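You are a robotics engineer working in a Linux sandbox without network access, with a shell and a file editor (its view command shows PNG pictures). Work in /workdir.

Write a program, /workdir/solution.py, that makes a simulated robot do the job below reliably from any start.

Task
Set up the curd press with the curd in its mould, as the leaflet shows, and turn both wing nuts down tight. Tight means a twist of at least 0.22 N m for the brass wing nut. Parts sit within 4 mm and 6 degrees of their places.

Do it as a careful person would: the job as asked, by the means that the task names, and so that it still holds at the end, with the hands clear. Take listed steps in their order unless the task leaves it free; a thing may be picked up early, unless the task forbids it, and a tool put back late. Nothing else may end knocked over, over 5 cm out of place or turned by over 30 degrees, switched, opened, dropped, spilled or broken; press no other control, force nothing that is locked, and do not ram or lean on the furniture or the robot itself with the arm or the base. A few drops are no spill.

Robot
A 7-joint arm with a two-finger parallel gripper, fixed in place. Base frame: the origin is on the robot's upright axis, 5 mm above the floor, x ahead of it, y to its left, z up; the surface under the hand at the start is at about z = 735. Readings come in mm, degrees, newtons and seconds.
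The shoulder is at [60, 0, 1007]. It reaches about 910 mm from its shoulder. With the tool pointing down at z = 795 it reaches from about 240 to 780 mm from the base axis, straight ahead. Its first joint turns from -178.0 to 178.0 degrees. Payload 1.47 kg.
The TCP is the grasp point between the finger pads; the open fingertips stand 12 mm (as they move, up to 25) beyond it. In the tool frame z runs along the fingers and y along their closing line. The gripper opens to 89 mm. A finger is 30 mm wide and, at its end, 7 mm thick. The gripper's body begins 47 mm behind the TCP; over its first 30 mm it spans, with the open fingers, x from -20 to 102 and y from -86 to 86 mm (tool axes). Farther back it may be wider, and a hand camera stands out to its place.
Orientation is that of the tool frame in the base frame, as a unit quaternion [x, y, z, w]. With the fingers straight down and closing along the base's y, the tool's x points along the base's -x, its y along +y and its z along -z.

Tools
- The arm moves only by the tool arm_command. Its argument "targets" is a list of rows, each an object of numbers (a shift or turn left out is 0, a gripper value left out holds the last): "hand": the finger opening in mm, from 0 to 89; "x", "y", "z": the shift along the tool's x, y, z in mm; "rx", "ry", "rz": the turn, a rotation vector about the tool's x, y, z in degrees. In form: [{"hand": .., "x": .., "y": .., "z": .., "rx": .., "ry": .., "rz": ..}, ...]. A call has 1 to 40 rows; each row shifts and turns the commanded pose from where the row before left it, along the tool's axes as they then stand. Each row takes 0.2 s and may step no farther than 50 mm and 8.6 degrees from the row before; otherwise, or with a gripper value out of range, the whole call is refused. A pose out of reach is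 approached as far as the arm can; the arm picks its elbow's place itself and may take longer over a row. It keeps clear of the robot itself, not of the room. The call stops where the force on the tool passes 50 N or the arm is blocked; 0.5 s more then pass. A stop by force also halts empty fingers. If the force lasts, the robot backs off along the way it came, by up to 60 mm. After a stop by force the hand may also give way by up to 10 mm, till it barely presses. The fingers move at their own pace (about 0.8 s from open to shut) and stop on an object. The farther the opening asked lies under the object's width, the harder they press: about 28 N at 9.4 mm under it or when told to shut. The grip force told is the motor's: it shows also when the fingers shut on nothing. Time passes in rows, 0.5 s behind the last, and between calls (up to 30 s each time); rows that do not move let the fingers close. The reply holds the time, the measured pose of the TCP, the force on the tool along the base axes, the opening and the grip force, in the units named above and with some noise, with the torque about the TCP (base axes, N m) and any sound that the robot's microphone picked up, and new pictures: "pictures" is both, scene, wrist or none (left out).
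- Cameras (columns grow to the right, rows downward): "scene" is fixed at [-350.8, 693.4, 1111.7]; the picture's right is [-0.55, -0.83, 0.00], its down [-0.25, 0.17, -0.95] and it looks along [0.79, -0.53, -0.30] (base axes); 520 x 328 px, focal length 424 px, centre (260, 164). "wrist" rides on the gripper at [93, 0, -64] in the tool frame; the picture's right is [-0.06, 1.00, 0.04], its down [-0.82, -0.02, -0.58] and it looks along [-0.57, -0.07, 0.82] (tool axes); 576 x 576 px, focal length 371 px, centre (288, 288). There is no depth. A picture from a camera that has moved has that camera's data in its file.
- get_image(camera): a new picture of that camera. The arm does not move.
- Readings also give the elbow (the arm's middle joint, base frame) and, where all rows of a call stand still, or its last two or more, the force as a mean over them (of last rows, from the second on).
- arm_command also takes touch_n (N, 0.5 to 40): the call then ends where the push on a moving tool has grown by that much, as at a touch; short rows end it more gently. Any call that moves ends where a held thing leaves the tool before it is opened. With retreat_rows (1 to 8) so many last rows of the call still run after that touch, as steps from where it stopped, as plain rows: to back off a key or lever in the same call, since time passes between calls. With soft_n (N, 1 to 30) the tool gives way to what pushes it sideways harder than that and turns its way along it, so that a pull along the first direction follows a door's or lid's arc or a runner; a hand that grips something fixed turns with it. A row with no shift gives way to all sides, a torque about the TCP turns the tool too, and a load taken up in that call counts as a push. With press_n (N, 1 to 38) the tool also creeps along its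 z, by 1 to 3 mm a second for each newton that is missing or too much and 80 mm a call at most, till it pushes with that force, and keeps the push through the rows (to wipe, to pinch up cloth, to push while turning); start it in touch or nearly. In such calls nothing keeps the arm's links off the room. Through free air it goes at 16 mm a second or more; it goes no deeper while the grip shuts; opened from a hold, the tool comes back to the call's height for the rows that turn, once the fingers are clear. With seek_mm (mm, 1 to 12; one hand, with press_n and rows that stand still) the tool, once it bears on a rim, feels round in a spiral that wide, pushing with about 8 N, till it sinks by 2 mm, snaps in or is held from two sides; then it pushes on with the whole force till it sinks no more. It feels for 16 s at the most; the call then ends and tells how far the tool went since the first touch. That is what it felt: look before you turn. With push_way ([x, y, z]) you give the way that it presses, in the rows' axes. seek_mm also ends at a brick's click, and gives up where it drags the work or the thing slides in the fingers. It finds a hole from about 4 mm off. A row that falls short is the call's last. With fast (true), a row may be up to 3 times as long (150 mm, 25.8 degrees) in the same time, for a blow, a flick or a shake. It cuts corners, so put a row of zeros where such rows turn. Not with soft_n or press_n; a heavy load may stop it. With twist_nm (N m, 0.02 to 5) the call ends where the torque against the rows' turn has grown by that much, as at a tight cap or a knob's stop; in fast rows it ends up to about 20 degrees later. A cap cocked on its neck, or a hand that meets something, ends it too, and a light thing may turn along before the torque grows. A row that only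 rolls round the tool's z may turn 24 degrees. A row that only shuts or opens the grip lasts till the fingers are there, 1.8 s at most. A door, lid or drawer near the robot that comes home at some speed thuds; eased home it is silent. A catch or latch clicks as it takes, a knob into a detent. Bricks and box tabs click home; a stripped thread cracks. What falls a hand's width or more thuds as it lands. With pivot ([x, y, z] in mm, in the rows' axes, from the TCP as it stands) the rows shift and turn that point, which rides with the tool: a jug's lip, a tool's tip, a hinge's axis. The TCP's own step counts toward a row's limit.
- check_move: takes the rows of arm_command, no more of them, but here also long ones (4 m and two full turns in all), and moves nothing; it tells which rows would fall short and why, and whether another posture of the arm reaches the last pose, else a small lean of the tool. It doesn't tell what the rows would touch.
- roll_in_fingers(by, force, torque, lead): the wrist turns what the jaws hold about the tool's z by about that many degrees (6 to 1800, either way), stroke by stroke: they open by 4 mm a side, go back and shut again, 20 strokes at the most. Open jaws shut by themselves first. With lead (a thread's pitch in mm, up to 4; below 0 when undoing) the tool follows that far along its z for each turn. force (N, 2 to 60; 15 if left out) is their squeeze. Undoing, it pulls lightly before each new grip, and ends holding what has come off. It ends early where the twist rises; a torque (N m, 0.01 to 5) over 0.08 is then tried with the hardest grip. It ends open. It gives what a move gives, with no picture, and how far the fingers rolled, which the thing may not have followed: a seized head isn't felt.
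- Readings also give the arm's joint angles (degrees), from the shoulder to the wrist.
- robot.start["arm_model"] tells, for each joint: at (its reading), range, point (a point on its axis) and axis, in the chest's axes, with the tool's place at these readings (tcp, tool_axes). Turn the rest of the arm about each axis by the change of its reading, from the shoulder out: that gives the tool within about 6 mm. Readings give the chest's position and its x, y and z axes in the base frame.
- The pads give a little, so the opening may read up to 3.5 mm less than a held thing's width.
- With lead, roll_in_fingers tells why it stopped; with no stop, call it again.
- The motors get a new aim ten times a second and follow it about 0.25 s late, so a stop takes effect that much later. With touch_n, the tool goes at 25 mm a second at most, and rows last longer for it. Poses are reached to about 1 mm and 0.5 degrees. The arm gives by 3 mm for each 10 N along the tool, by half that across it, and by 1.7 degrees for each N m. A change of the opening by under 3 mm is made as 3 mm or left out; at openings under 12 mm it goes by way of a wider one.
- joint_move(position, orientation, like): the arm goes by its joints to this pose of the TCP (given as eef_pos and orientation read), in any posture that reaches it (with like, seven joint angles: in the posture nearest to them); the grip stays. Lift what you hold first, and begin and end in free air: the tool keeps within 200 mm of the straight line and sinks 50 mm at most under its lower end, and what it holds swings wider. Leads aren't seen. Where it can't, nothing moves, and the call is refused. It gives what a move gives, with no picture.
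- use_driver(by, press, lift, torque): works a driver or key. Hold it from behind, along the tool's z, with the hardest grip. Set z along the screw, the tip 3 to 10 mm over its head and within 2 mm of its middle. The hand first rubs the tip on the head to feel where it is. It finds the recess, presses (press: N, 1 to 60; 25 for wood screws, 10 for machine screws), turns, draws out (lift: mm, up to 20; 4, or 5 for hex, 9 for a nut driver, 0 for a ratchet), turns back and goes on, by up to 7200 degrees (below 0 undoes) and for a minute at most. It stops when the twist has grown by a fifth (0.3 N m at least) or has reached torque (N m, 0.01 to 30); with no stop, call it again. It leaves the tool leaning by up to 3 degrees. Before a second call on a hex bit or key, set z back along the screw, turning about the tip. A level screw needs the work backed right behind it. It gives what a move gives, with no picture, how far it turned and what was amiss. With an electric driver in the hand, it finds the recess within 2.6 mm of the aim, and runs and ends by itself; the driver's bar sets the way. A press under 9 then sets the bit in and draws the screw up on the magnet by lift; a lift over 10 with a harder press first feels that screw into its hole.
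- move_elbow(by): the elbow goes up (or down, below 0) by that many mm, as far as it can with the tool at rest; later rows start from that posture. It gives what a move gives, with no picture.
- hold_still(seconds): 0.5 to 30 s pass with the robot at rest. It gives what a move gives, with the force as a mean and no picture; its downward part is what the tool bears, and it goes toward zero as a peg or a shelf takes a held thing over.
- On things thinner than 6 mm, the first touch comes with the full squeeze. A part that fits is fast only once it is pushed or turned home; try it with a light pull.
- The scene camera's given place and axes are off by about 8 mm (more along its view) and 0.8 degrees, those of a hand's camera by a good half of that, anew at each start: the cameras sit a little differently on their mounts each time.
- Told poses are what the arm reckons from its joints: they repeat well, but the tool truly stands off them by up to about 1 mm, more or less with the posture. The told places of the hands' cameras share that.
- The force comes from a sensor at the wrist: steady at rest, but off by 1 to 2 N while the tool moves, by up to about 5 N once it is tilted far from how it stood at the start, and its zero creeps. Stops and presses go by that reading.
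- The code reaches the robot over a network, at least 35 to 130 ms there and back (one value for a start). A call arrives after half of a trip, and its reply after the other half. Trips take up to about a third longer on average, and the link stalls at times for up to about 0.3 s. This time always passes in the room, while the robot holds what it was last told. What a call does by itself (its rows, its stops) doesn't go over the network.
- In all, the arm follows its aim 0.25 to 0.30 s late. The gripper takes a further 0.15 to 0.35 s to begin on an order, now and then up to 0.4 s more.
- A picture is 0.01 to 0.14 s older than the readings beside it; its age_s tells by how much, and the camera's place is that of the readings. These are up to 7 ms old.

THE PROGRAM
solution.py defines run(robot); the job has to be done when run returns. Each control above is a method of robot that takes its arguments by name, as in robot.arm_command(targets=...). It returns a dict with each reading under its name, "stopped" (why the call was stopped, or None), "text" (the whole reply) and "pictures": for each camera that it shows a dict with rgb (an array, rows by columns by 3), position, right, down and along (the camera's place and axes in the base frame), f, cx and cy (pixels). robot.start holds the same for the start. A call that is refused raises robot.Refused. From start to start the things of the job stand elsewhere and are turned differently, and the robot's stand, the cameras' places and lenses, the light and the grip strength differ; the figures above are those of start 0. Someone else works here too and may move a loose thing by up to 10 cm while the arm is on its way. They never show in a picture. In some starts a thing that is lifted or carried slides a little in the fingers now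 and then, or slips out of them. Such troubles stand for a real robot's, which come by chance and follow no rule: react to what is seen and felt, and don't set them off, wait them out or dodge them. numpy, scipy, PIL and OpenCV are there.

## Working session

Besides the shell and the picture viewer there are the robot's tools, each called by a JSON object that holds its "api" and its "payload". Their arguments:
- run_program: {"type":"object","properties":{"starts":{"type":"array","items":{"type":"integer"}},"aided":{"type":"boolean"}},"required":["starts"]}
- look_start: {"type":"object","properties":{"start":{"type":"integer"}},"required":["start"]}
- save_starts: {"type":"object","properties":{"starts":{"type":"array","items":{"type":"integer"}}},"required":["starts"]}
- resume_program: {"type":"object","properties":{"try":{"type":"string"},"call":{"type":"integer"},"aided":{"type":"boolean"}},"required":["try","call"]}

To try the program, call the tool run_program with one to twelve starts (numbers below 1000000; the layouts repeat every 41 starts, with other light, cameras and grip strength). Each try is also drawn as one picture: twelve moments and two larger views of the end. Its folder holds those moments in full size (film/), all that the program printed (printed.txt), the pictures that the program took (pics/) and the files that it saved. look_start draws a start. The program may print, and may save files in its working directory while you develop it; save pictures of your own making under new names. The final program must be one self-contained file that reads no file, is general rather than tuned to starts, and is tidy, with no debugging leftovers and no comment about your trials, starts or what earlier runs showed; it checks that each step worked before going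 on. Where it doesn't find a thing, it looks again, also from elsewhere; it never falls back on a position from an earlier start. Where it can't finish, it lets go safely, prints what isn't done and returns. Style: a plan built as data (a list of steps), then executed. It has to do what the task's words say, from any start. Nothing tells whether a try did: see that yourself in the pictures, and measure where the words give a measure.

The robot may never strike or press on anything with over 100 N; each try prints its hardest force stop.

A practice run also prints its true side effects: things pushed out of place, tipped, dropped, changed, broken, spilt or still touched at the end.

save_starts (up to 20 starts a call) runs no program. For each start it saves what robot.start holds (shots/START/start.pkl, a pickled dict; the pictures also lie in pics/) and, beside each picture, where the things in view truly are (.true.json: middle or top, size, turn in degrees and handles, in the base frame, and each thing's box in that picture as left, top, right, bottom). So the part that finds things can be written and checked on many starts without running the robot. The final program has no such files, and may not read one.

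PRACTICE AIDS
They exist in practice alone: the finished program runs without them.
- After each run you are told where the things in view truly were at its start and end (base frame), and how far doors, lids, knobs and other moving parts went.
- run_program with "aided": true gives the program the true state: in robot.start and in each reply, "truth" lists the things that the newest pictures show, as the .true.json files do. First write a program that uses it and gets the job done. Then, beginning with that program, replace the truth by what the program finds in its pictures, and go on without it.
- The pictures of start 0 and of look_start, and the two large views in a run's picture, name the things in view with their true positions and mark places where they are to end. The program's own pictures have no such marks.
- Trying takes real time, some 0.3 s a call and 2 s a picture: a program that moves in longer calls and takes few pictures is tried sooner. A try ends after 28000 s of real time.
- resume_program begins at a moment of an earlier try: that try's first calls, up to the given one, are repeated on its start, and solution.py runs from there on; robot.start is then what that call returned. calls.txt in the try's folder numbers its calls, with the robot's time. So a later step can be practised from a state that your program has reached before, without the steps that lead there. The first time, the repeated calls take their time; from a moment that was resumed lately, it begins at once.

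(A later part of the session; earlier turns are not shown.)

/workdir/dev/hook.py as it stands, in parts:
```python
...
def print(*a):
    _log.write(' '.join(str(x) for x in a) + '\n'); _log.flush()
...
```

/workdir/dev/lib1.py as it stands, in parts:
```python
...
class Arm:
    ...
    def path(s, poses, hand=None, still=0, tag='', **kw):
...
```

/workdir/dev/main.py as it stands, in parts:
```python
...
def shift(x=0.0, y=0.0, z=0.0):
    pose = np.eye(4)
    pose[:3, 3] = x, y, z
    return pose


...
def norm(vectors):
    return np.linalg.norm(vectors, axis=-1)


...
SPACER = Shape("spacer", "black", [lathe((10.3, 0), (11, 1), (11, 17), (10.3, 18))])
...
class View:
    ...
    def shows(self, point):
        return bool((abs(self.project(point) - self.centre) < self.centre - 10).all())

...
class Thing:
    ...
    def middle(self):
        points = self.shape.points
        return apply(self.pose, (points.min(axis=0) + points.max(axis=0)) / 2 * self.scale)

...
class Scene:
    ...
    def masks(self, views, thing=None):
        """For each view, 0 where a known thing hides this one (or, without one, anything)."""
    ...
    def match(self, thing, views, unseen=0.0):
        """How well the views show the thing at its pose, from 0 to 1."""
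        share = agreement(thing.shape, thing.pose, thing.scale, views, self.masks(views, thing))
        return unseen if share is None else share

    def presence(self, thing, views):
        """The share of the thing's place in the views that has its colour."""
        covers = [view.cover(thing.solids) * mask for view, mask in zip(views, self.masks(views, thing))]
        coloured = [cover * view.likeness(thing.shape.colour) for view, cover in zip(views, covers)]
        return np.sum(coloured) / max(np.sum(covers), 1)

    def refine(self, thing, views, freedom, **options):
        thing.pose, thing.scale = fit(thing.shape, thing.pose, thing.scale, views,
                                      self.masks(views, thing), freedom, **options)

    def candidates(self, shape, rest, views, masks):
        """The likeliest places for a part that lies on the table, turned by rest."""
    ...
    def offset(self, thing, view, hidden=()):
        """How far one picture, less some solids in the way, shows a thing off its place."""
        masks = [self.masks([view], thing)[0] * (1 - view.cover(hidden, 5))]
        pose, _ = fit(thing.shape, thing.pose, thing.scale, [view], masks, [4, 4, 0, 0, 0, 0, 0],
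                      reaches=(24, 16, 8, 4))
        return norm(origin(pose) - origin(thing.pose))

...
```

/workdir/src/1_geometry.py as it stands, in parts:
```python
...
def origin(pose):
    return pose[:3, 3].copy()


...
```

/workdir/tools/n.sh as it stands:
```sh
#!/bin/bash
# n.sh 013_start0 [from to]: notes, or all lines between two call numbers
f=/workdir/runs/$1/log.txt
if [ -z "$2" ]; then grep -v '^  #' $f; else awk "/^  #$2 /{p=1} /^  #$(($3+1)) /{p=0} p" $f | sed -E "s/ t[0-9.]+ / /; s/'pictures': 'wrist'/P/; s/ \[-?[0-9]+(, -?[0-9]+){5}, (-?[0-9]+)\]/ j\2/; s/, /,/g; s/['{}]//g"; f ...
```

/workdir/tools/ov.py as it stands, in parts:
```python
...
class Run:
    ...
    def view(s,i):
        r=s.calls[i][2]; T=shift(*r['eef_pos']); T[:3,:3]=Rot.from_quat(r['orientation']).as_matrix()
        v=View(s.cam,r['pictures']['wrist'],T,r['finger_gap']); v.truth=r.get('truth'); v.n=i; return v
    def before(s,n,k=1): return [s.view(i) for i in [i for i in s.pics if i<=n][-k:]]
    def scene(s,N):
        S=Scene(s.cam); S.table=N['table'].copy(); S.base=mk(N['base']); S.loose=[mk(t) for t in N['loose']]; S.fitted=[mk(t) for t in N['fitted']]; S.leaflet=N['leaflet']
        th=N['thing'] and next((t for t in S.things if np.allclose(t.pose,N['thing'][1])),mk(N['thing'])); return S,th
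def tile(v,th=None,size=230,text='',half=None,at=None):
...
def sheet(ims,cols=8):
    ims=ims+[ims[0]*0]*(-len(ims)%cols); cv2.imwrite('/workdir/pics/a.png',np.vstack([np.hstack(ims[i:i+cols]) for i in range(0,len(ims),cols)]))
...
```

```bash
cd /workdir
python3 - <<'E'
import glob,re,numpy as np,collections
np.set_printoptions(precision=1,suppress=True,linewidth=200)
D=collections.defaultdict(list)
V=lambda s:np.array(s.split(),float)
for d in sorted(glob.glob('/workdir/runs/01[67]*')):
    name=None
    for l in open(d+'/log.txt'):
        m=re.match(r'N#\d+ tracked ([a-z ]+) \[',l)
        if m: name=m[1]
        m=re.match(r'N#(\d+) (gripped|over seat|gate) held ERR \[(.*?)\].*truetilt (\d+) seen \[(.*?)\] (\S+)',l)
        if not m: continue
        if m[2]=='gripped': e0=V(m[3]); continue
        slid=V(m[3])[2]-e0[2]; D[name,m[2]].append((slid,V(m[5])[2],float(m[6]),int(m[4])))
        if abs(slid)>1.8 or abs(V(m[5])[2])>1.8 or int(m[4])>2: print(d[-11:],m[1],name,m[2],f'slid {slid:.1f} seen',V(m[5]),m[6],'tilt',m[4],V(m[3])[:2])
for k,v in D.items():
    v=np.array(v); print(k,len(v),'zerr',np.percentile(v[:,1]-v[:,0],[0,50,100]),'pitch',np.percentile(v[:,2],[0,50,100]))
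E
cat tools/ov.py
```

```text
016_start14 426 wing nut over seat slid 0.4 seen [0.1 0.  2.6] 7.4 tilt 0 [ 0.3 -0.4]
016_start14 428 wing nut gate slid -0.3 seen [0.  0.  2.1] 7.3 tilt 0 [-0.1 -0.1]
016_start16 53 drip dish over seat slid 1.9 seen [ 0.2  0.  -0.7] 3.5 tilt 0 [1.1 0.4]
016_start16 55 drip dish gate slid 1.9 seen [ 0. -0. -0.] 0.2 tilt 1 [1.4 0.8]
016_start16 250 pressure bar over seat slid 0.5 seen [ 0.1 -0.  -3.1] 0.2 tilt 0 [-0.   0.4]
016_start16 252 pressure bar gate slid 1.6 seen [ 0.2 -0.  -8.8] -0.9 tilt 1 [ 0.2 -0.1]
016_start16 276 spacer over seat slid 0.5 seen [-0.2  0.   9.8] 0.1 tilt 0 [0.2 0.1]
/016_start2 352 spacer over seat slid 0.2 seen [0.  0.  2.1] -0.9 tilt 0 [-0.  -0.3]
016_start20 130 curd over seat slid 8.6 seen [-0.1 -0.   2.7] -7.7 tilt 7 [-2.   0.4]
016_start20 132 curd gate slid 8.2 seen [-0.1  0.   2.6] -8.1 tilt 7 [-0.9  0.7]
016_start20 198 pressure bar over seat slid 0.5 seen [ 0.   0.  -4.2] 2.9 tilt 0 [-0.7 -0.3]
016_start20 200 pressure bar gate slid 0.8 seen [ 0.1  0.  -5.6] 3.7 tilt 0 [-0.2  0.2]
016_start20 219 spacer over seat slid -0.1 seen [ 0.2 -0.   4.1] -0.8 tilt 1 [-1.1  1.1]
016_start20 498 wing nut gate slid 0.0 seen [0.  0.  2.2] 4.5 tilt 0 [-0.6 -0.6]
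016_start22 318 spacer over seat slid -0.1 seen [-0.  -0.  -3.3] -2.1 tilt 0 [ 0.3 -0.1]
016_start22 320 spacer gate slid -0.4 seen [-0.   0.  -5.9] -2.0 tilt 0 [ 0.1 -0.6]
016_start22 344 spacer gate slid 0.3 seen [-0.1  0.   8. ] 0.1 tilt 0 [-0.6 -0.3]
016_start22 569 wing nut gate slid -0.2 seen [ 0.2 -0.  -2.1] -4.6 tilt 0 [ 0.3 -0.3]
/016_start4 76 mould over seat slid 2.4 seen [1.  0.  2.1] -6.1 tilt 0 [0.3 0.5]
/016_start4 78 mould gate slid 2.6 seen [ 0.1 -0.   1.7] -0.9 tilt 0 [0.7 0.7]
017_start10 50 drip dish over seat slid 5.5 seen [-0.4  0.  -2.1] -7.1 tilt 1 [ 1.2 -1.8]
017_start10 52 drip dish gate slid 5.4 seen [-0.1 -0.   4.1] -1.5 tilt 2 [ 0.6 -1.3]
017_start10 129 follower over seat slid 5.7 seen [0.  0.  6.1] 5.2 tilt 2 [ 0.3 -0.7]
017_start10 131 follower gate slid 5.3 seen [0.  0.  5.8] 5.0 tilt 2 [-0.3 -0.9]
017_start10 219 spacer over seat slid -2.3 seen [-0.  -0.  -2.1] 1.1 tilt 0 [ 0.  -0.2]
017_start10 221 spacer gate slid -2.7 seen [-0.   0.  -2.1] -0.8 tilt 1 [-0.3  0.4]
017_start11 69 mould over seat slid 0.4 seen [ 0.2 -0.  -2.3] -1.0 tilt 0 [-0.3  0.2]
017_start11 191 follower over seat slid 0.3 seen [0.5 0.  9.2] 0.1 tilt 0 [-0.1  0.9]
017_start11 193 follower gate slid 0.5 seen [ 0.5  0.  10.2] 1.6 tilt 0 [0.1 1.3]
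017_start11 251 pressure bar over seat slid 0.3 seen [ 0.  -0.  -5.9] 0.4 tilt 0 [0.2 0.6]
017_start11 253 pressure bar gate slid 0.8 seen [ 0.  -0.  -8.7] -0.1 tilt 0 [0.  0.8]
017_start12 55 drip dish over seat slid 2.7 seen [0.  0.  1.2] 0.4 tilt 1 [-0.3  0.5]
017_start12 57 drip dish gate slid 2.6 seen [-0.   0.  -0.6] -0.8 tilt 1 [ 0.3 -0.2]
017_start12 214 pressure bar over seat slid 0.2 seen [ 0.2 -0.  -8.2] -0.5 tilt 0 [-0.1 -0.9]
017_start12 216 pressure bar gate slid -0.5 seen [  0.3  -0.  -11.8] -1.8 tilt 1 [-0.3 -0.9]
017_start12 267 spacer over seat slid 0.3 seen [-0.1 -0.  -3.8] -0.8 tilt 0 [ 0.2 -0.3]
017_start12 269 spacer gate slid 0.1 seen [-0.1  0.  -4.2] -0.6 tilt 1 [-0.2  0.2]
017_start13 180 pressure bar gate slid 2.3 seen [0.  0.  0.4] 0.0 tilt 1 [ 1.2 -0.4]
/017_start3 47 drip dish over seat slid 2.1 seen [ 0.1 -0.  -1.6] 2.4 tilt 1 [-0.6 -2.2]
/017_start3 138 curd over seat slid 4.2 seen [0.5 0.  3.1] 0.7 tilt 0 [-0.5 -1. ]
/017_start3 140 curd gate slid 4.9 seen [0.6 0.  3.5] 0.3 tilt 0 [-0.3 -0.1]
/017_start3 163 follower over seat slid 7.3 seen [0.4 0.  6.4] -0.3 tilt 0 [ 0.1 -1. ]
/017_start3 165 follower gate slid 7.6 seen [ 0.4 -0.   7. ] 0.3 tilt 1 [-1.  -0.7]
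/017_start3 189 pusher block over seat slid 13.1 seen [ 0.5 -0.   4.2] 2.4 tilt 1 [ 0.2 -1.2]
/017_start3 191 pusher block gate slid 12.5 seen [ 0.6 -0.   9.7] 2.1 tilt 2 [-0.7 -0.5]
/017_start5 231 pusher block over seat slid -0.3 seen [ 2.2  0.  -1.5] 15.5 tilt 90 [5.8 6.3]
/017_start5 233 pusher block gate slid -0.4 seen [ 2.4 -0.  -1.7] 16.0 tilt 90 [5.7 6.5]
/017_start6 48 drip dish over seat slid 4.3 seen [0.1 0.  1.6] 2.8 tilt 0 [-0.6  0. ]
/017_start6 50 drip dish gate slid 4.5 seen [0.1 0.  4. ] 1.6 tilt 0 [-0.5  0.7]
/017_start7 72 drip dish over seat slid 6.3 seen [ 0.3 -0.   1. ] 5.1 tilt 1 [1.3 1.1]
/017_start7 74 drip dish gate slid 6.0 seen [0.  0.  4.6] 0.9 tilt 1 [0.9 0.8]
/017_start7 95 mould gate slid -0.4 seen [-0.2 -0.  -5.8] 1.1 tilt 0 [0.1 0.6]
/017_start7 116 curd over seat slid 0.6 seen [0.2 0.  2. ] -3.6 tilt 0 [-0.1  0.2]
/017_start7 118 curd gate slid 0.4 seen [ 0.2 -0.   2. ] -5.2 tilt 0 [ 0.4 -0.6]
/017_start7 137 follower over seat slid 2.7 seen [ 0.1 -0.   2.5] 0.9 tilt 1 [0.2 0.3]
/017_start7 139 follower gate slid 3.0 seen [ 0.1 -0.   2.2] 1.4 tilt 1 [-0.   0.5]
/017_start7 201 pressure bar over seat slid 3.0 seen [0.  0.  0.8] 0.5 tilt 1 [0.4 0.7]
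/017_start7 203 pressure bar gate slid 1.9 seen [-0.  0. -1.] -0.2 tilt 1 [0.6 0.7]
/017_start9 255 spacer over seat slid -2.5 seen [ 0.1 -0.  -3.1] -3.0 tilt 0 [-0.2 -0.3]
/017_start9 257 spacer gate slid -2.9 seen [ 0.1 -0.  -3. ] -4.3 tilt 0 [-0.6  0.4]
('drip dish', 'over seat') 18 zerr [-7.6 -0.7  1.1] pitch [-7.1  0.8  5.1]
('drip dish', 'gate') 18 zerr [-3.2 -0.8  1.1] pitch [-1.5  0.3  1.6]
('mould', 'over seat') 19 zerr [-2.7 -0.3  0.9] pitch [-6.1  0.   1.8]
('mould', 'gate') 19 zerr [-5.4 -0.7  0.8] pitch [-1.5  0.   3.8]
('curd', 'over seat') 17 zerr [-5.9 -0.4  1.4] pitch [-7.7 -0.3  2.5]
('curd', 'gate') 17 zerr [-5.6  0.   1.6] pitch [-8.1 -0.4  2.2]
('follower', 'over seat') 17 zerr [-1.   0.1  8.9] pitch [-3.3  0.5  5.2]
('follower', 'gate') 17 zerr [-0.8  0.   9.7] pitch [-2.3  1.4  5. ]
('pusher block', 'over seat') 19 zerr [-8.9 -0.1  0.8] pitch [-1.2  1.3 15.5]
('pusher block', 'gate') 19 zerr [-2.8 -0.3  0.9] pitch [-0.6  0.6 16. ]
('pressure bar', 'over seat') 15 zerr [-8.4 -0.6  1.2] pitch [-0.8  0.1  2.9]
('pressure bar', 'gate') 15 zerr [-11.3  -0.9   1.3] pitch [-1.8 -0.2  3.7]
('spacer', 'over seat') 29 zerr [-4.1  0.   9.3] pitch [-3.  -0.3  2.2]
('spacer', 'gate') 29 zerr [-5.5 -0.3  7.7] pitch [-4.3 -0.5  3.3]
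('wing nut', 'over seat') 27 zerr [-1.9 -0.4  2.2] pitch [-14.5  -0.6   7.4]
('wing nut', 'gate') 27 zerr [-1.9 -0.1  2.4] pitch [-5.9 -0.2  7.3]
import sys,time,pickle; sys.path[:0]=['/workdir/tools','/workdir/dev']
from common import load_run,glob,Rot
from main import *
import main
np.set_printoptions(precision=1,suppress=True,linewidth=200)
SH={s.name:s for s in [BASE]+LOOSE_PARTS}
TN={'press base':'curd press base','drip dish':'steel drip dish','mould':'white mould','curd':'round curd','follower':'blue follower disc','pusher block':'wooden pusher block','pressure bar':'pressure bar','spacer':'black spacer','wing nut':'brass wing nut'}
def err(th,tr):
    ts=[t for t in tr or [] if t['name']==TN[th.shape.name]]
    if not ts: return np.full(4,np.nan)
    t=min(ts,key=lambda t:norm(th.middle-t['centre'])); e=th.middle-t['centre']; e[2]=th.foot-t['foot_top_z'][0]
    return np.r_[e,wrap(2*(azimuth(th.pose[:3,0])-t['yaw']))/2*bool(th.shape.period)]
mk=lambda t:t and Thing(SH[t[0]],t[1].copy(),t[2])
class Run:
    def __init__(s,name):
        d='/workdir/runs/'+name; s.name=name; s.calls=load_run(d); s.notes=[]; f=open(d+'/notes.pkl','rb')
        while True:
            try: s.notes.append(pickle.load(f))
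            except EOFError: break
        s.cam=Camera(*s.notes[-1]['cam']) if s.notes else Camera()
        s.pics=[i for i,c in enumerate(s.calls) if 'wrist' in c[2]['pictures']]
    def view(s,i):
        r=s.calls[i][2]; T=shift(*r['eef_pos']); T[:3,:3]=Rot.from_quat(r['orientation']).as_matrix()
        v=View(s.cam,r['pictures']['wrist'],T,r['finger_gap']); v.truth=r.get('truth'); v.n=i; return v
    def before(s,n,k=1): return [s.view(i) for i in [i for i in s.pics if i<=n][-k:]]
    def scene(s,N):
        S=Scene(s.cam); S.table=N['table'].copy(); S.base=mk(N['base']); S.loose=[mk(t) for t in N['loose']]; S.fitted=[mk(t) for t in N['fitted']]; S.leaflet=N['leaflet']
        th=N['thing'] and next((t for t in S.things if np.allclose(t.pose,N['thing'][1])),mk(N['thing'])); return S,th
def tile(v,th=None,size=230,text='',half=None,at=None):
    if th is None: c,h,pts=np.array([288,288]),288,[]
    else:
        pts=v.project(np.vstack([outline(v,th.solids,6)[0]]+[apply(th.pose,r*th.scale) for r in th.shape.rims]))
        q=np.clip(pts,0,576); c=((q.min(0)+q.max(0))/2).astype(int); h=int(np.ptp(q,axis=0).max()*.6)+8
    if at is not None: c=np.clip(v.project(at).astype(int),0,576)
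    h=half or h
    im=cv2.resize(np.pad(v.rgb[...,::-1],((h,h),(h,h),(0,0)))[c[1]:c[1]+2*h,c[0]:c[0]+2*h],(size,size),interpolation=cv2.INTER_CUBIC if size>2*h else cv2.INTER_AREA)
    for u in pts: cv2.circle(im,tuple(int(x) for x in np.round((u-c+h+.5)*size/2/h-.5)),1 if size>300 else 0,(0,0,255),-1)
    im=im[::-1,::-1].copy(); cv2.putText(im,f'{v.n} {text}',(2,12),0,.42,(0,255,255)); return im
def sheet(ims,cols=8):
    ims=ims+[ims[0]*0]*(-len(ims)%cols); cv2.imwrite('/workdir/pics/a.png',np.vstack([np.hstack(ims[i:i+cols]) for i in range(0,len(ims),cols)]))
if __name__=='__main__':
    import re
    ims=[]
    for name in sys.argv[1].split(','):
        R=Run(name)
        for N in R.notes:
            if re.search(sys.argv[2],f"#{N['n']} {N['text']} {(N['thing'] or N['held'] or [''])[0]}"):
                for v in R.before(N['n'],int(sys.argv[3]) if N['thing'] else 1):
                    th=mk(N['thing'] or N['held'])
                    if th and not N['thing']: th.pose=v.tool@th.pose
                    ims.append(tile(v,th,int(sys.argv[4]),N['text'][:12]))
    sheet(ims,min(len(ims),1800//int(sys.argv[4])))
```

```bash
cd /workdir && cat > /tmp/a.py <<'E'
import sys; sys.path.insert(0,'/workdir/tools')
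from ov import *
ims=[]
for name,n,k in (('017_start10',233,2),('017_start13',215,2),('017_start13',241,2),('017_start11',127,2)):
    R=Run(name); N=[N for N in R.notes if N['n']==n and N['text']=='doubt'][0]; S,th=R.scene(N)
    vs=R.before(n,k)
    print(name,n,[(round(S.match(th,[v]),2),round(S.presence(th,[v]),2),round(S.offset(th,v),1)) for v in vs],[t['centre'] for t in vs[0].truth+R.calls[0][2]['truth'] if 'spacer' in t['name']])
    ims+=[tile(v,th,300,name[4:],half=70 if th.shape is SPACER else None) for v in vs]
sheet(ims,4)
E
python3 /tmp/a.py; tools/n.sh 017_start13 | grep -E 'spacer \[|table'|cut -c1-120
```

```text
017_start10 233 [(np.float32(0.66), np.float32(0.99), np.float64(0.1)), (np.float32(0.15), np.float32(1.0), np.float64(2.8))] [[536.0, 176.0, 909.0], [748.0, -161.0, 747.0], [687.0, 218.0, 747.0], [748.0, -161.0, 747.0]]
017_start13 215 [(np.float32(0.21), np.float32(0.84), np.float64(6.2)), (np.float32(0.27), np.float32(0.97), np.float64(3.6))] [[604.0, 202.0, 751.0], [528.0, 266.0, 925.0], [604.0, 202.0, 751.0], [653.0, 42.0, 751.0]]
017_start13 241 [(np.float32(0.0), np.float32(0.0), np.float64(2.4)), (np.float32(0.24), np.float32(0.91), np.float64(2.0))] [[604.0, 202.0, 751.0], [528.0, 266.0, 925.0], [604.0, 202.0, 751.0], [653.0, 42.0, 751.0]]
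017_start11 127 [(np.float32(0.66), np.float32(0.94), np.float64(0.8)), (np.float32(0.37), np.float32(0.87), np.float64(7.1))] [[569.0, 342.0, 754.0], [656.0, 195.0, 754.0], [569.0, 342.0, 754.0], [656.0, 195.0, 754.0]]
== look the table over
N#33 table felt 1.89 level 740.22 loose 10 
N#192 tracked spacer [653.4 41.3 751.5] foot 0.0 ERR [0.4 -0.7 0.1]
N#210 fitted off 0.3 match 0.624 0.809 spacer [528.5 265. 923.9] foot 172.4 ERR [0.5 -1. -0.5]
N#215 doubt spacer [188. 701.1 751.5] foot 0.0 ERR [-340. 435.1 -172.9]
N#241 doubt spacer [67.9 366. 751.5] foot 0.0 ERR [-460.1 100. -172.9]
N#270 tracked spacer [605.1 200.2 751.5] foot 0.0 ERR [1.1 -1.8 0.1]
N#288 fitted off 0.9 match 0.694 0.773 spacer [395.4 381.7 922.7] foot 171.2 ERR [0.4 -0.3 -0.7]
```

View /workdir/pics/a.png

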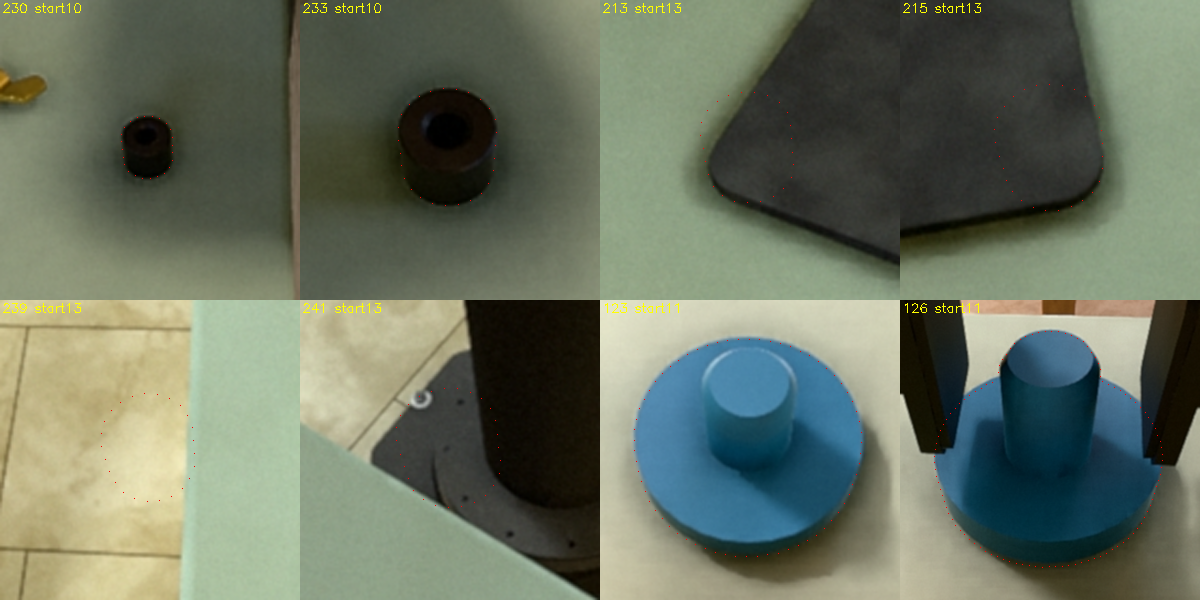

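```bash
cd /workdir && cat tools/t6.py tools/ed.py tools/build.sh; cat > /tmp/b.py <<'E'
import sys; sys.path.insert(0,'/workdir/tools')
from ov import *
R=Run('017_start13'); N=[N for N in R.notes if N['text'].startswith('table felt')][0]; S,_=R.scene(N)
vs=R.before(N['n'],13); S.loose=[t for t in S.loose if t.shape is not SPACER or norm(t.middle[:2]-(653,42))<10]
m=S.masks(vs)
for t in S.candidates(SPACER,0,vs,m):
    seen=[v for v in vs if v.shows(t.middle)]; p=t.middle
    S.refine(t,seen,[10,10,3,0,0,10,0],reaches=(10,6,3,2)); print(p,t.middle,S.match(t,seen),[round(float(S.match(t,[v],-1)),2) for v in seen])
t=Thing(SPACER,shift(604,202,742),S.scale); seen=[v for v in vs if v.shows(t.middle)]; print([round(float(S.match(t,[v],-1)),2) for v in seen])
sheet([tile(v,t,200,half=40) for v in seen],8)
E
python3 /tmp/b.py
```

```text
# t6.py runs: offline check of take_stock on the survey pictures and of track on later ones (aided runs)
import sys,os; sys.path.insert(0,'/workdir/tools')
from ov import *
rng=np.random.default_rng(0)
for d in sorted(sum([glob.glob('/workdir/runs/'+a) for a in sys.argv[1:]],[])):
    R=Run(os.path.basename(d)); N=[n for n in R.notes if n['text'].startswith('table felt')][0]; S,_=R.scene(N)
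    vs=[R.view(i) for i in R.pics if 0<i<=N['n']][-13:]; T=list({str(t['centre']):t for v in vs for t in v.truth}.values())
    S.loose=[]; S.take_stock(vs); o=[]
    for t in S.loose:
        e=err(t,T); m=S.match(t,[v for v in vs if v.shows(t.middle)])
        if not norm(e[:2])<4 or m<.55 or t.shape is NUT: o.append(f"{t.shape.name.split()[-1]} e{norm(e[:2]):.0f} m{m:.2f} t{tilt(t.pose):.0f}")
    ms=[]
    for N in R.notes:
        if N['text']=='tracked':
            S,th=R.scene(N); vs=R.before(N['n'],2); th.pose=shift(*rng.normal(0,2,2))@th.pose; ok=S.track(th,vs); e=err(th,vs[-1].truth); m=S.match(th,vs[-1:]) or 0
            if m<.55 or norm(e[:2])>1.6 or min(tilt(th.pose),abs(tilt(th.pose)-90))>1: ms.append(f"#{N['n']} {th.shape.name.split()[-1]} e{norm(e[:2]):.1f} m{m:.2f} t{tilt(th.pose):.0f}")
    print(R.name,len(S.things),'; '.join(o),'|','; '.join(ms),flush=True)
def sub(f,*pairs):
    f='/workdir/'+f; s=open(f).read()
    for a,b in zip(pairs[::2],pairs[1::2]):
        assert a in s,(f,a); s=s.replace(a,b)
    open(f,'w').write(s)
def between(f,a,b,new):
    f='/workdir/'+f; s=open(f).read(); i=s.index(a); j=s.index(b,i+1) if b else len(s)
    open(f,'w').write(s[:i]+new+s[j:])
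#!/bin/bash
cd /workdir; python3 - "$@" <<'P'
import glob,sys
s='\n\n'.join(open(f).read() for f in sorted(glob.glob('src/*.py')))
open('dev/main.py','w').write(s)
for a in sys.argv[1:]:
    if a!='dev': s+='\n\n'+open(a).read()
if len(sys.argv)>1: s+=open('dev/hook.py').read()
open('solution.py','w').write(s)
P
[604.9 202.3 749.6] [604.6 200.3 750.7] 0.76131296 [0.93, 0.92, 0.61, 0.85, 0.47, 0.65, 0.87]
[190.4 696.9 749.6] [188.2 696.4 746.5] 0.7789352 [0.77, 0.79, -1.0]
[219.8 690.1 749.6] [219.3 690.8 746.3] 0.2846831 [0.32, 0.29, 0.36, 0.19]
[0.9, 0.95, 0.59, 0.79, 0.59, 0.68, 0.87]
```

View /workdir/pics/a.png

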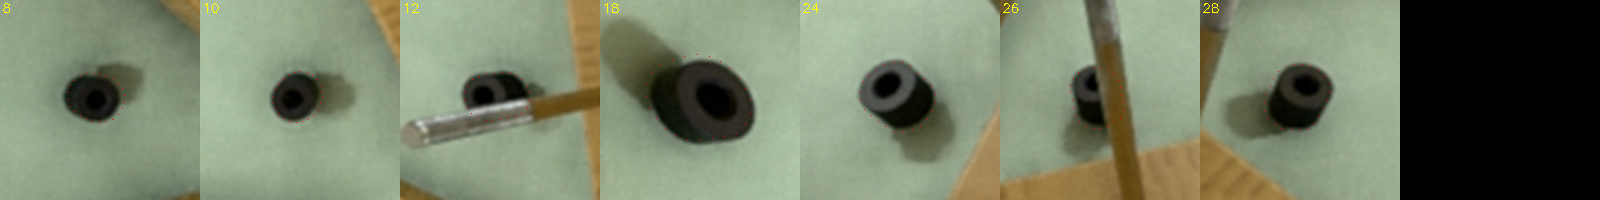

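```bash
cd /workdir && python3 - <<'E'
import glob,re,numpy as np,collections
np.set_printoptions(precision=2,suppress=True,linewidth=200)
D=collections.defaultdict(list)
for d in sorted(glob.glob('/workdir/runs/01[67]*')):
    c=np.nan
    for l in open(d+'/log.txt'):
        m=re.match(r'N#\d+ left (\S+)',l)
        if m: left=float(m[1])
        if ' gate ' in l: c=np.nan
        m=re.match(r'N#\d+ caught (\S+)',l)
        if m: c=float(m[1])
        m=re.match(r'N#\d+ fitted off (\S+) match (\S+) (\S+) ([a-z ]+) \[',l)
        if m and m[2]!='None': D[m[4]].append([float(m[1]),float(m[2]),float(m[3]),left,c])
for k,v in D.items():
    v=np.array(v); print(k,len(v),*[f'{n} {np.percentile(v[:,i],[0,50,100])}' for i,n in enumerate(('off','match','pres','left'))],'caught',np.sort(v[~np.isnan(v[:,4]),4]))
E
tools/n.sh 016_start20 120 127 | cut -c1-130; tools/build.sh dev; (time python3 tools/t6.py '017_start[35679]' '017_start1?' ) > /tmp/t6_old.txt 2>&1; cut -c1-330 /tmp/t6_old.txt
```

```text
drip dish 18 off [0.8 1.5 3.2] match [0.87 0.96 1.  ] pres [0.92 0.97 1.  ] left [-0.3  1.3  5.3] caught [3.]
mould 18 off [0.4  0.85 2.4 ] match [0.59 0.71 0.82] pres [0.4 0.5 0.6] left [-0.2  1.1  2.1] caught []
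curd 17 off [0.8 2.8 5.5] match [0.15 0.2  0.25] pres [0.36 0.53 0.63] left [-0.9 -0.2  1.2] caught []
follower 17 off [0.6 1.1 2.9] match [0.61 0.66 0.76] pres [0.89 0.92 0.96] left [-0.6  0.8  6. ] caught [7.3]
pusher block 17 off [0.6 1.1 3.9] match [0.5  0.57 0.68] pres [0.97 0.98 0.99] left [-0.7  0.7  2.4] caught []
pressure bar 15 off [0.3 0.6 1.2] match [0.4  0.55 0.63] pres [0.93 0.95 0.96] left [-0.4  1.2  3. ] caught []
spacer 29 off [0.1 0.5 2.5] match [0.49 0.68 0.82] pres [0.73 0.77 0.81] left [-7.3 -0.5  1.8] caught [29.6 31.9 34.8 36.5 37.1 37.3]
wing nut 27 off [0.1 0.5 2.1] match [0.28 0.54 0.76] pres [0.79 0.9  0.96] left [-2.3  0.4  2.6] caught [ 8.5  8.9  9.   9.   9.3  9.6  9.6 10.7 11.5]
 #120 a [610.0,396.0,791.0] F [-0.06,-0.23,0.53] Tz 0.01 gap 79.6 0.0 j-6 P 
 #121 a [610.1,395.9,791.0] F [-0.15,-0.18,0.36] Tz 0.0 gap 63.6 0.0 j-6 
 #122 a [610.1,395.8,791.1] F [-0.19,-0.36,0.52] Tz 0.01 gap 56.8 0.5 j-6 
 #123 a [609.9,395.4,790.0] F [-0.16,-0.31,0.65] Tz 0.0 gap 54.4 1.4 j-6 stopped in row 4: the held thing left the tool 
 #124 a [610.0,395.3,791.0] F [-0.19,-0.19,1.14] Tz 0.0 gap 52.0 9.2 j-6 stopped in row 4: the held thing left the tool 
 #125 a [609.8,395.1,790.5] F [-0.15,-0.22,0.7] Tz -0.01 gap 60.0 0.1 j-6 P stopped in row 1: the held thing left the tool 
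N#125 gripped held ERR [-1.6 -1.2 -1.9] seen [0. 0. 2.2] 1.6
 #126 a [610.2,395.4,874.9] F [-0.2,-0.2,-1.0] Tz 0.0 gap 50.8 2.0 j-6 
 #127 j [562.1,360.6,1039.6] F [-0.2,-0.2,-1.1] Tz 0.01 gap 50.8 2.7 j-6 
017_start10 11 curd e1 m0.51 t0; nut e1 m0.98 t90; nut e1 m0.86 t90 | 
017_start11 11 dish e4 m0.79 t0; nut e2 m0.90 t90; nut e1 m0.77 t90 | #100 curd e1.2 m0.52 t0; #357 nut e1.0 m0.51 t90; #478 nut e1.7 m0.61 t90; #495 nut e1.2 m0.53 t90
017_start12 11 nut e1 m0.88 t90; nut e0 m0.66 t90 | #132 curd e1.6 m0.73 t0; #297 nut e1.5 m0.43 t90; #415 nut e0.6 m0.54 t90; #432 nut e1.4 m0.43 t90
017_start13 11 nut e2 m0.90 t90; nut e2 m0.80 t90; spacer e646 m0.78 t0 | #270 spacer e2.1 m0.90 t0; #294 nut e1.9 m0.59 t90
017_start3 11 curd e1 m0.54 t0; nut e1 m0.99 t90; nut e2 m0.85 t90 | #90 curd e1.6 m0.66 t0; #347 nut e1.8 m0.66 t90; #367 nut e1.8 m0.57 t90
017_start5 11 nut e0 m0.98 t90; nut e0 m0.93 t90 | #221 block e1.0 m0.24 t0; #333 block e1.2 m0.43 t10
017_start6 11 nut e1 m0.90 t90; nut e1 m0.86 t90 | 
017_start7 11 nut e2 m0.94 t90; nut e1 m0.77 t90 | #281 nut e1.8 m0.49 t90; #417 nut e1.7 m0.46 t90
017_start9 11 nut e0 m0.93 t90; nut e1 m0.86 t90 | 

real	2m0.182s
user	1m56.272s
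sys	0m3.264s
```

```bash
cd /workdir && cat > /tmp/a.py <<'E'
import sys; sys.path.insert(0,'/workdir/tools')
from ov import *
R=Run('017_start5'); N=[N for N in R.notes if N['text']=='doubt'][0]; S,_=R.scene(N); ims=[]
for i in R.pics:
    if 169<i<222:
        v=R.view(i); t=[t for t in v.truth if 'block' in t['name']]
        if t and v.shows(np.array(t[0]['centre'])):
            c=np.array(t[0]['centre']); ims.append(tile(v,None,200,'',half=int(v.focal*45/norm(c-origin(v.pose))),at=c))
sheet(ims,8)
E
python3 /tmp/a.py; cat src/1_geometry.py | grep -A1 -E '^(def|class|import|from)' | grep -vE '^--|^$' | cut -c1-110
```

```text
import itertools
from dataclasses import dataclass, field
from functools import cached_property, lru_cache
import cv2
import numpy as np
from scipy.optimize import least_squares
from scipy.spatial import ConvexHull, cKDTree
from scipy.spatial.transform import Rotation
class Trouble(Exception):
    """A step did not work out."""
def shift(x=0.0, y=0.0, z=0.0):
    pose = np.eye(4)
def turn(x=0.0, y=0.0, z=0.0):
    """The turn by a rotation vector."""
def inverse(pose):
    return np.linalg.inv(pose)
def origin(pose):
    return pose[:3, 3].copy()
def rotation_vector(pose):
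    return Rotation.from_matrix(pose[:3, :3]).as_rotvec(degrees=True)
def turn_exactly(pose):
    """The pose with its rounded axes made square again."""
def moved_to(pose, point):
    """The same orientation at another point."""
def raised(pose, height):
    return shift(z=height) @ pose
def apply(pose, points):
    return np.asarray(points, float) @ pose[:3, :3].T + pose[:3, 3]
def norm(vectors):
    return np.linalg.norm(vectors, axis=-1)
def unit(vectors):
    return vectors / np.maximum(norm(vectors), 1e-9)[..., None]
def wrap(angle):
    return (angle + 180) % 360 - 180
def direction(angle):
    return np.array([np.cos(np.radians(angle)), np.sin(np.radians(angle)), 0.0])
def azimuth(vector):
    return np.degrees(np.arctan2(vector[1], vector[0]))
def swing_between(a, b):
    """The rotation vector of the shortest turn from one unit vector to another."""
def tilt(pose):
    return norm(swing_between(UP, pose[:3, 2]))
def circle(radius, z, x=0.0, count=36):
    angles = np.linspace(0, 2 * np.pi, count, endpoint=False)
def lathe(*profile, x=0.0):
    """Points on a round body, from (radius, z) pairs."""
def lattice(xs, ys, zs):
    return np.array(list(itertools.product(xs, ys, zs)), float)
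```

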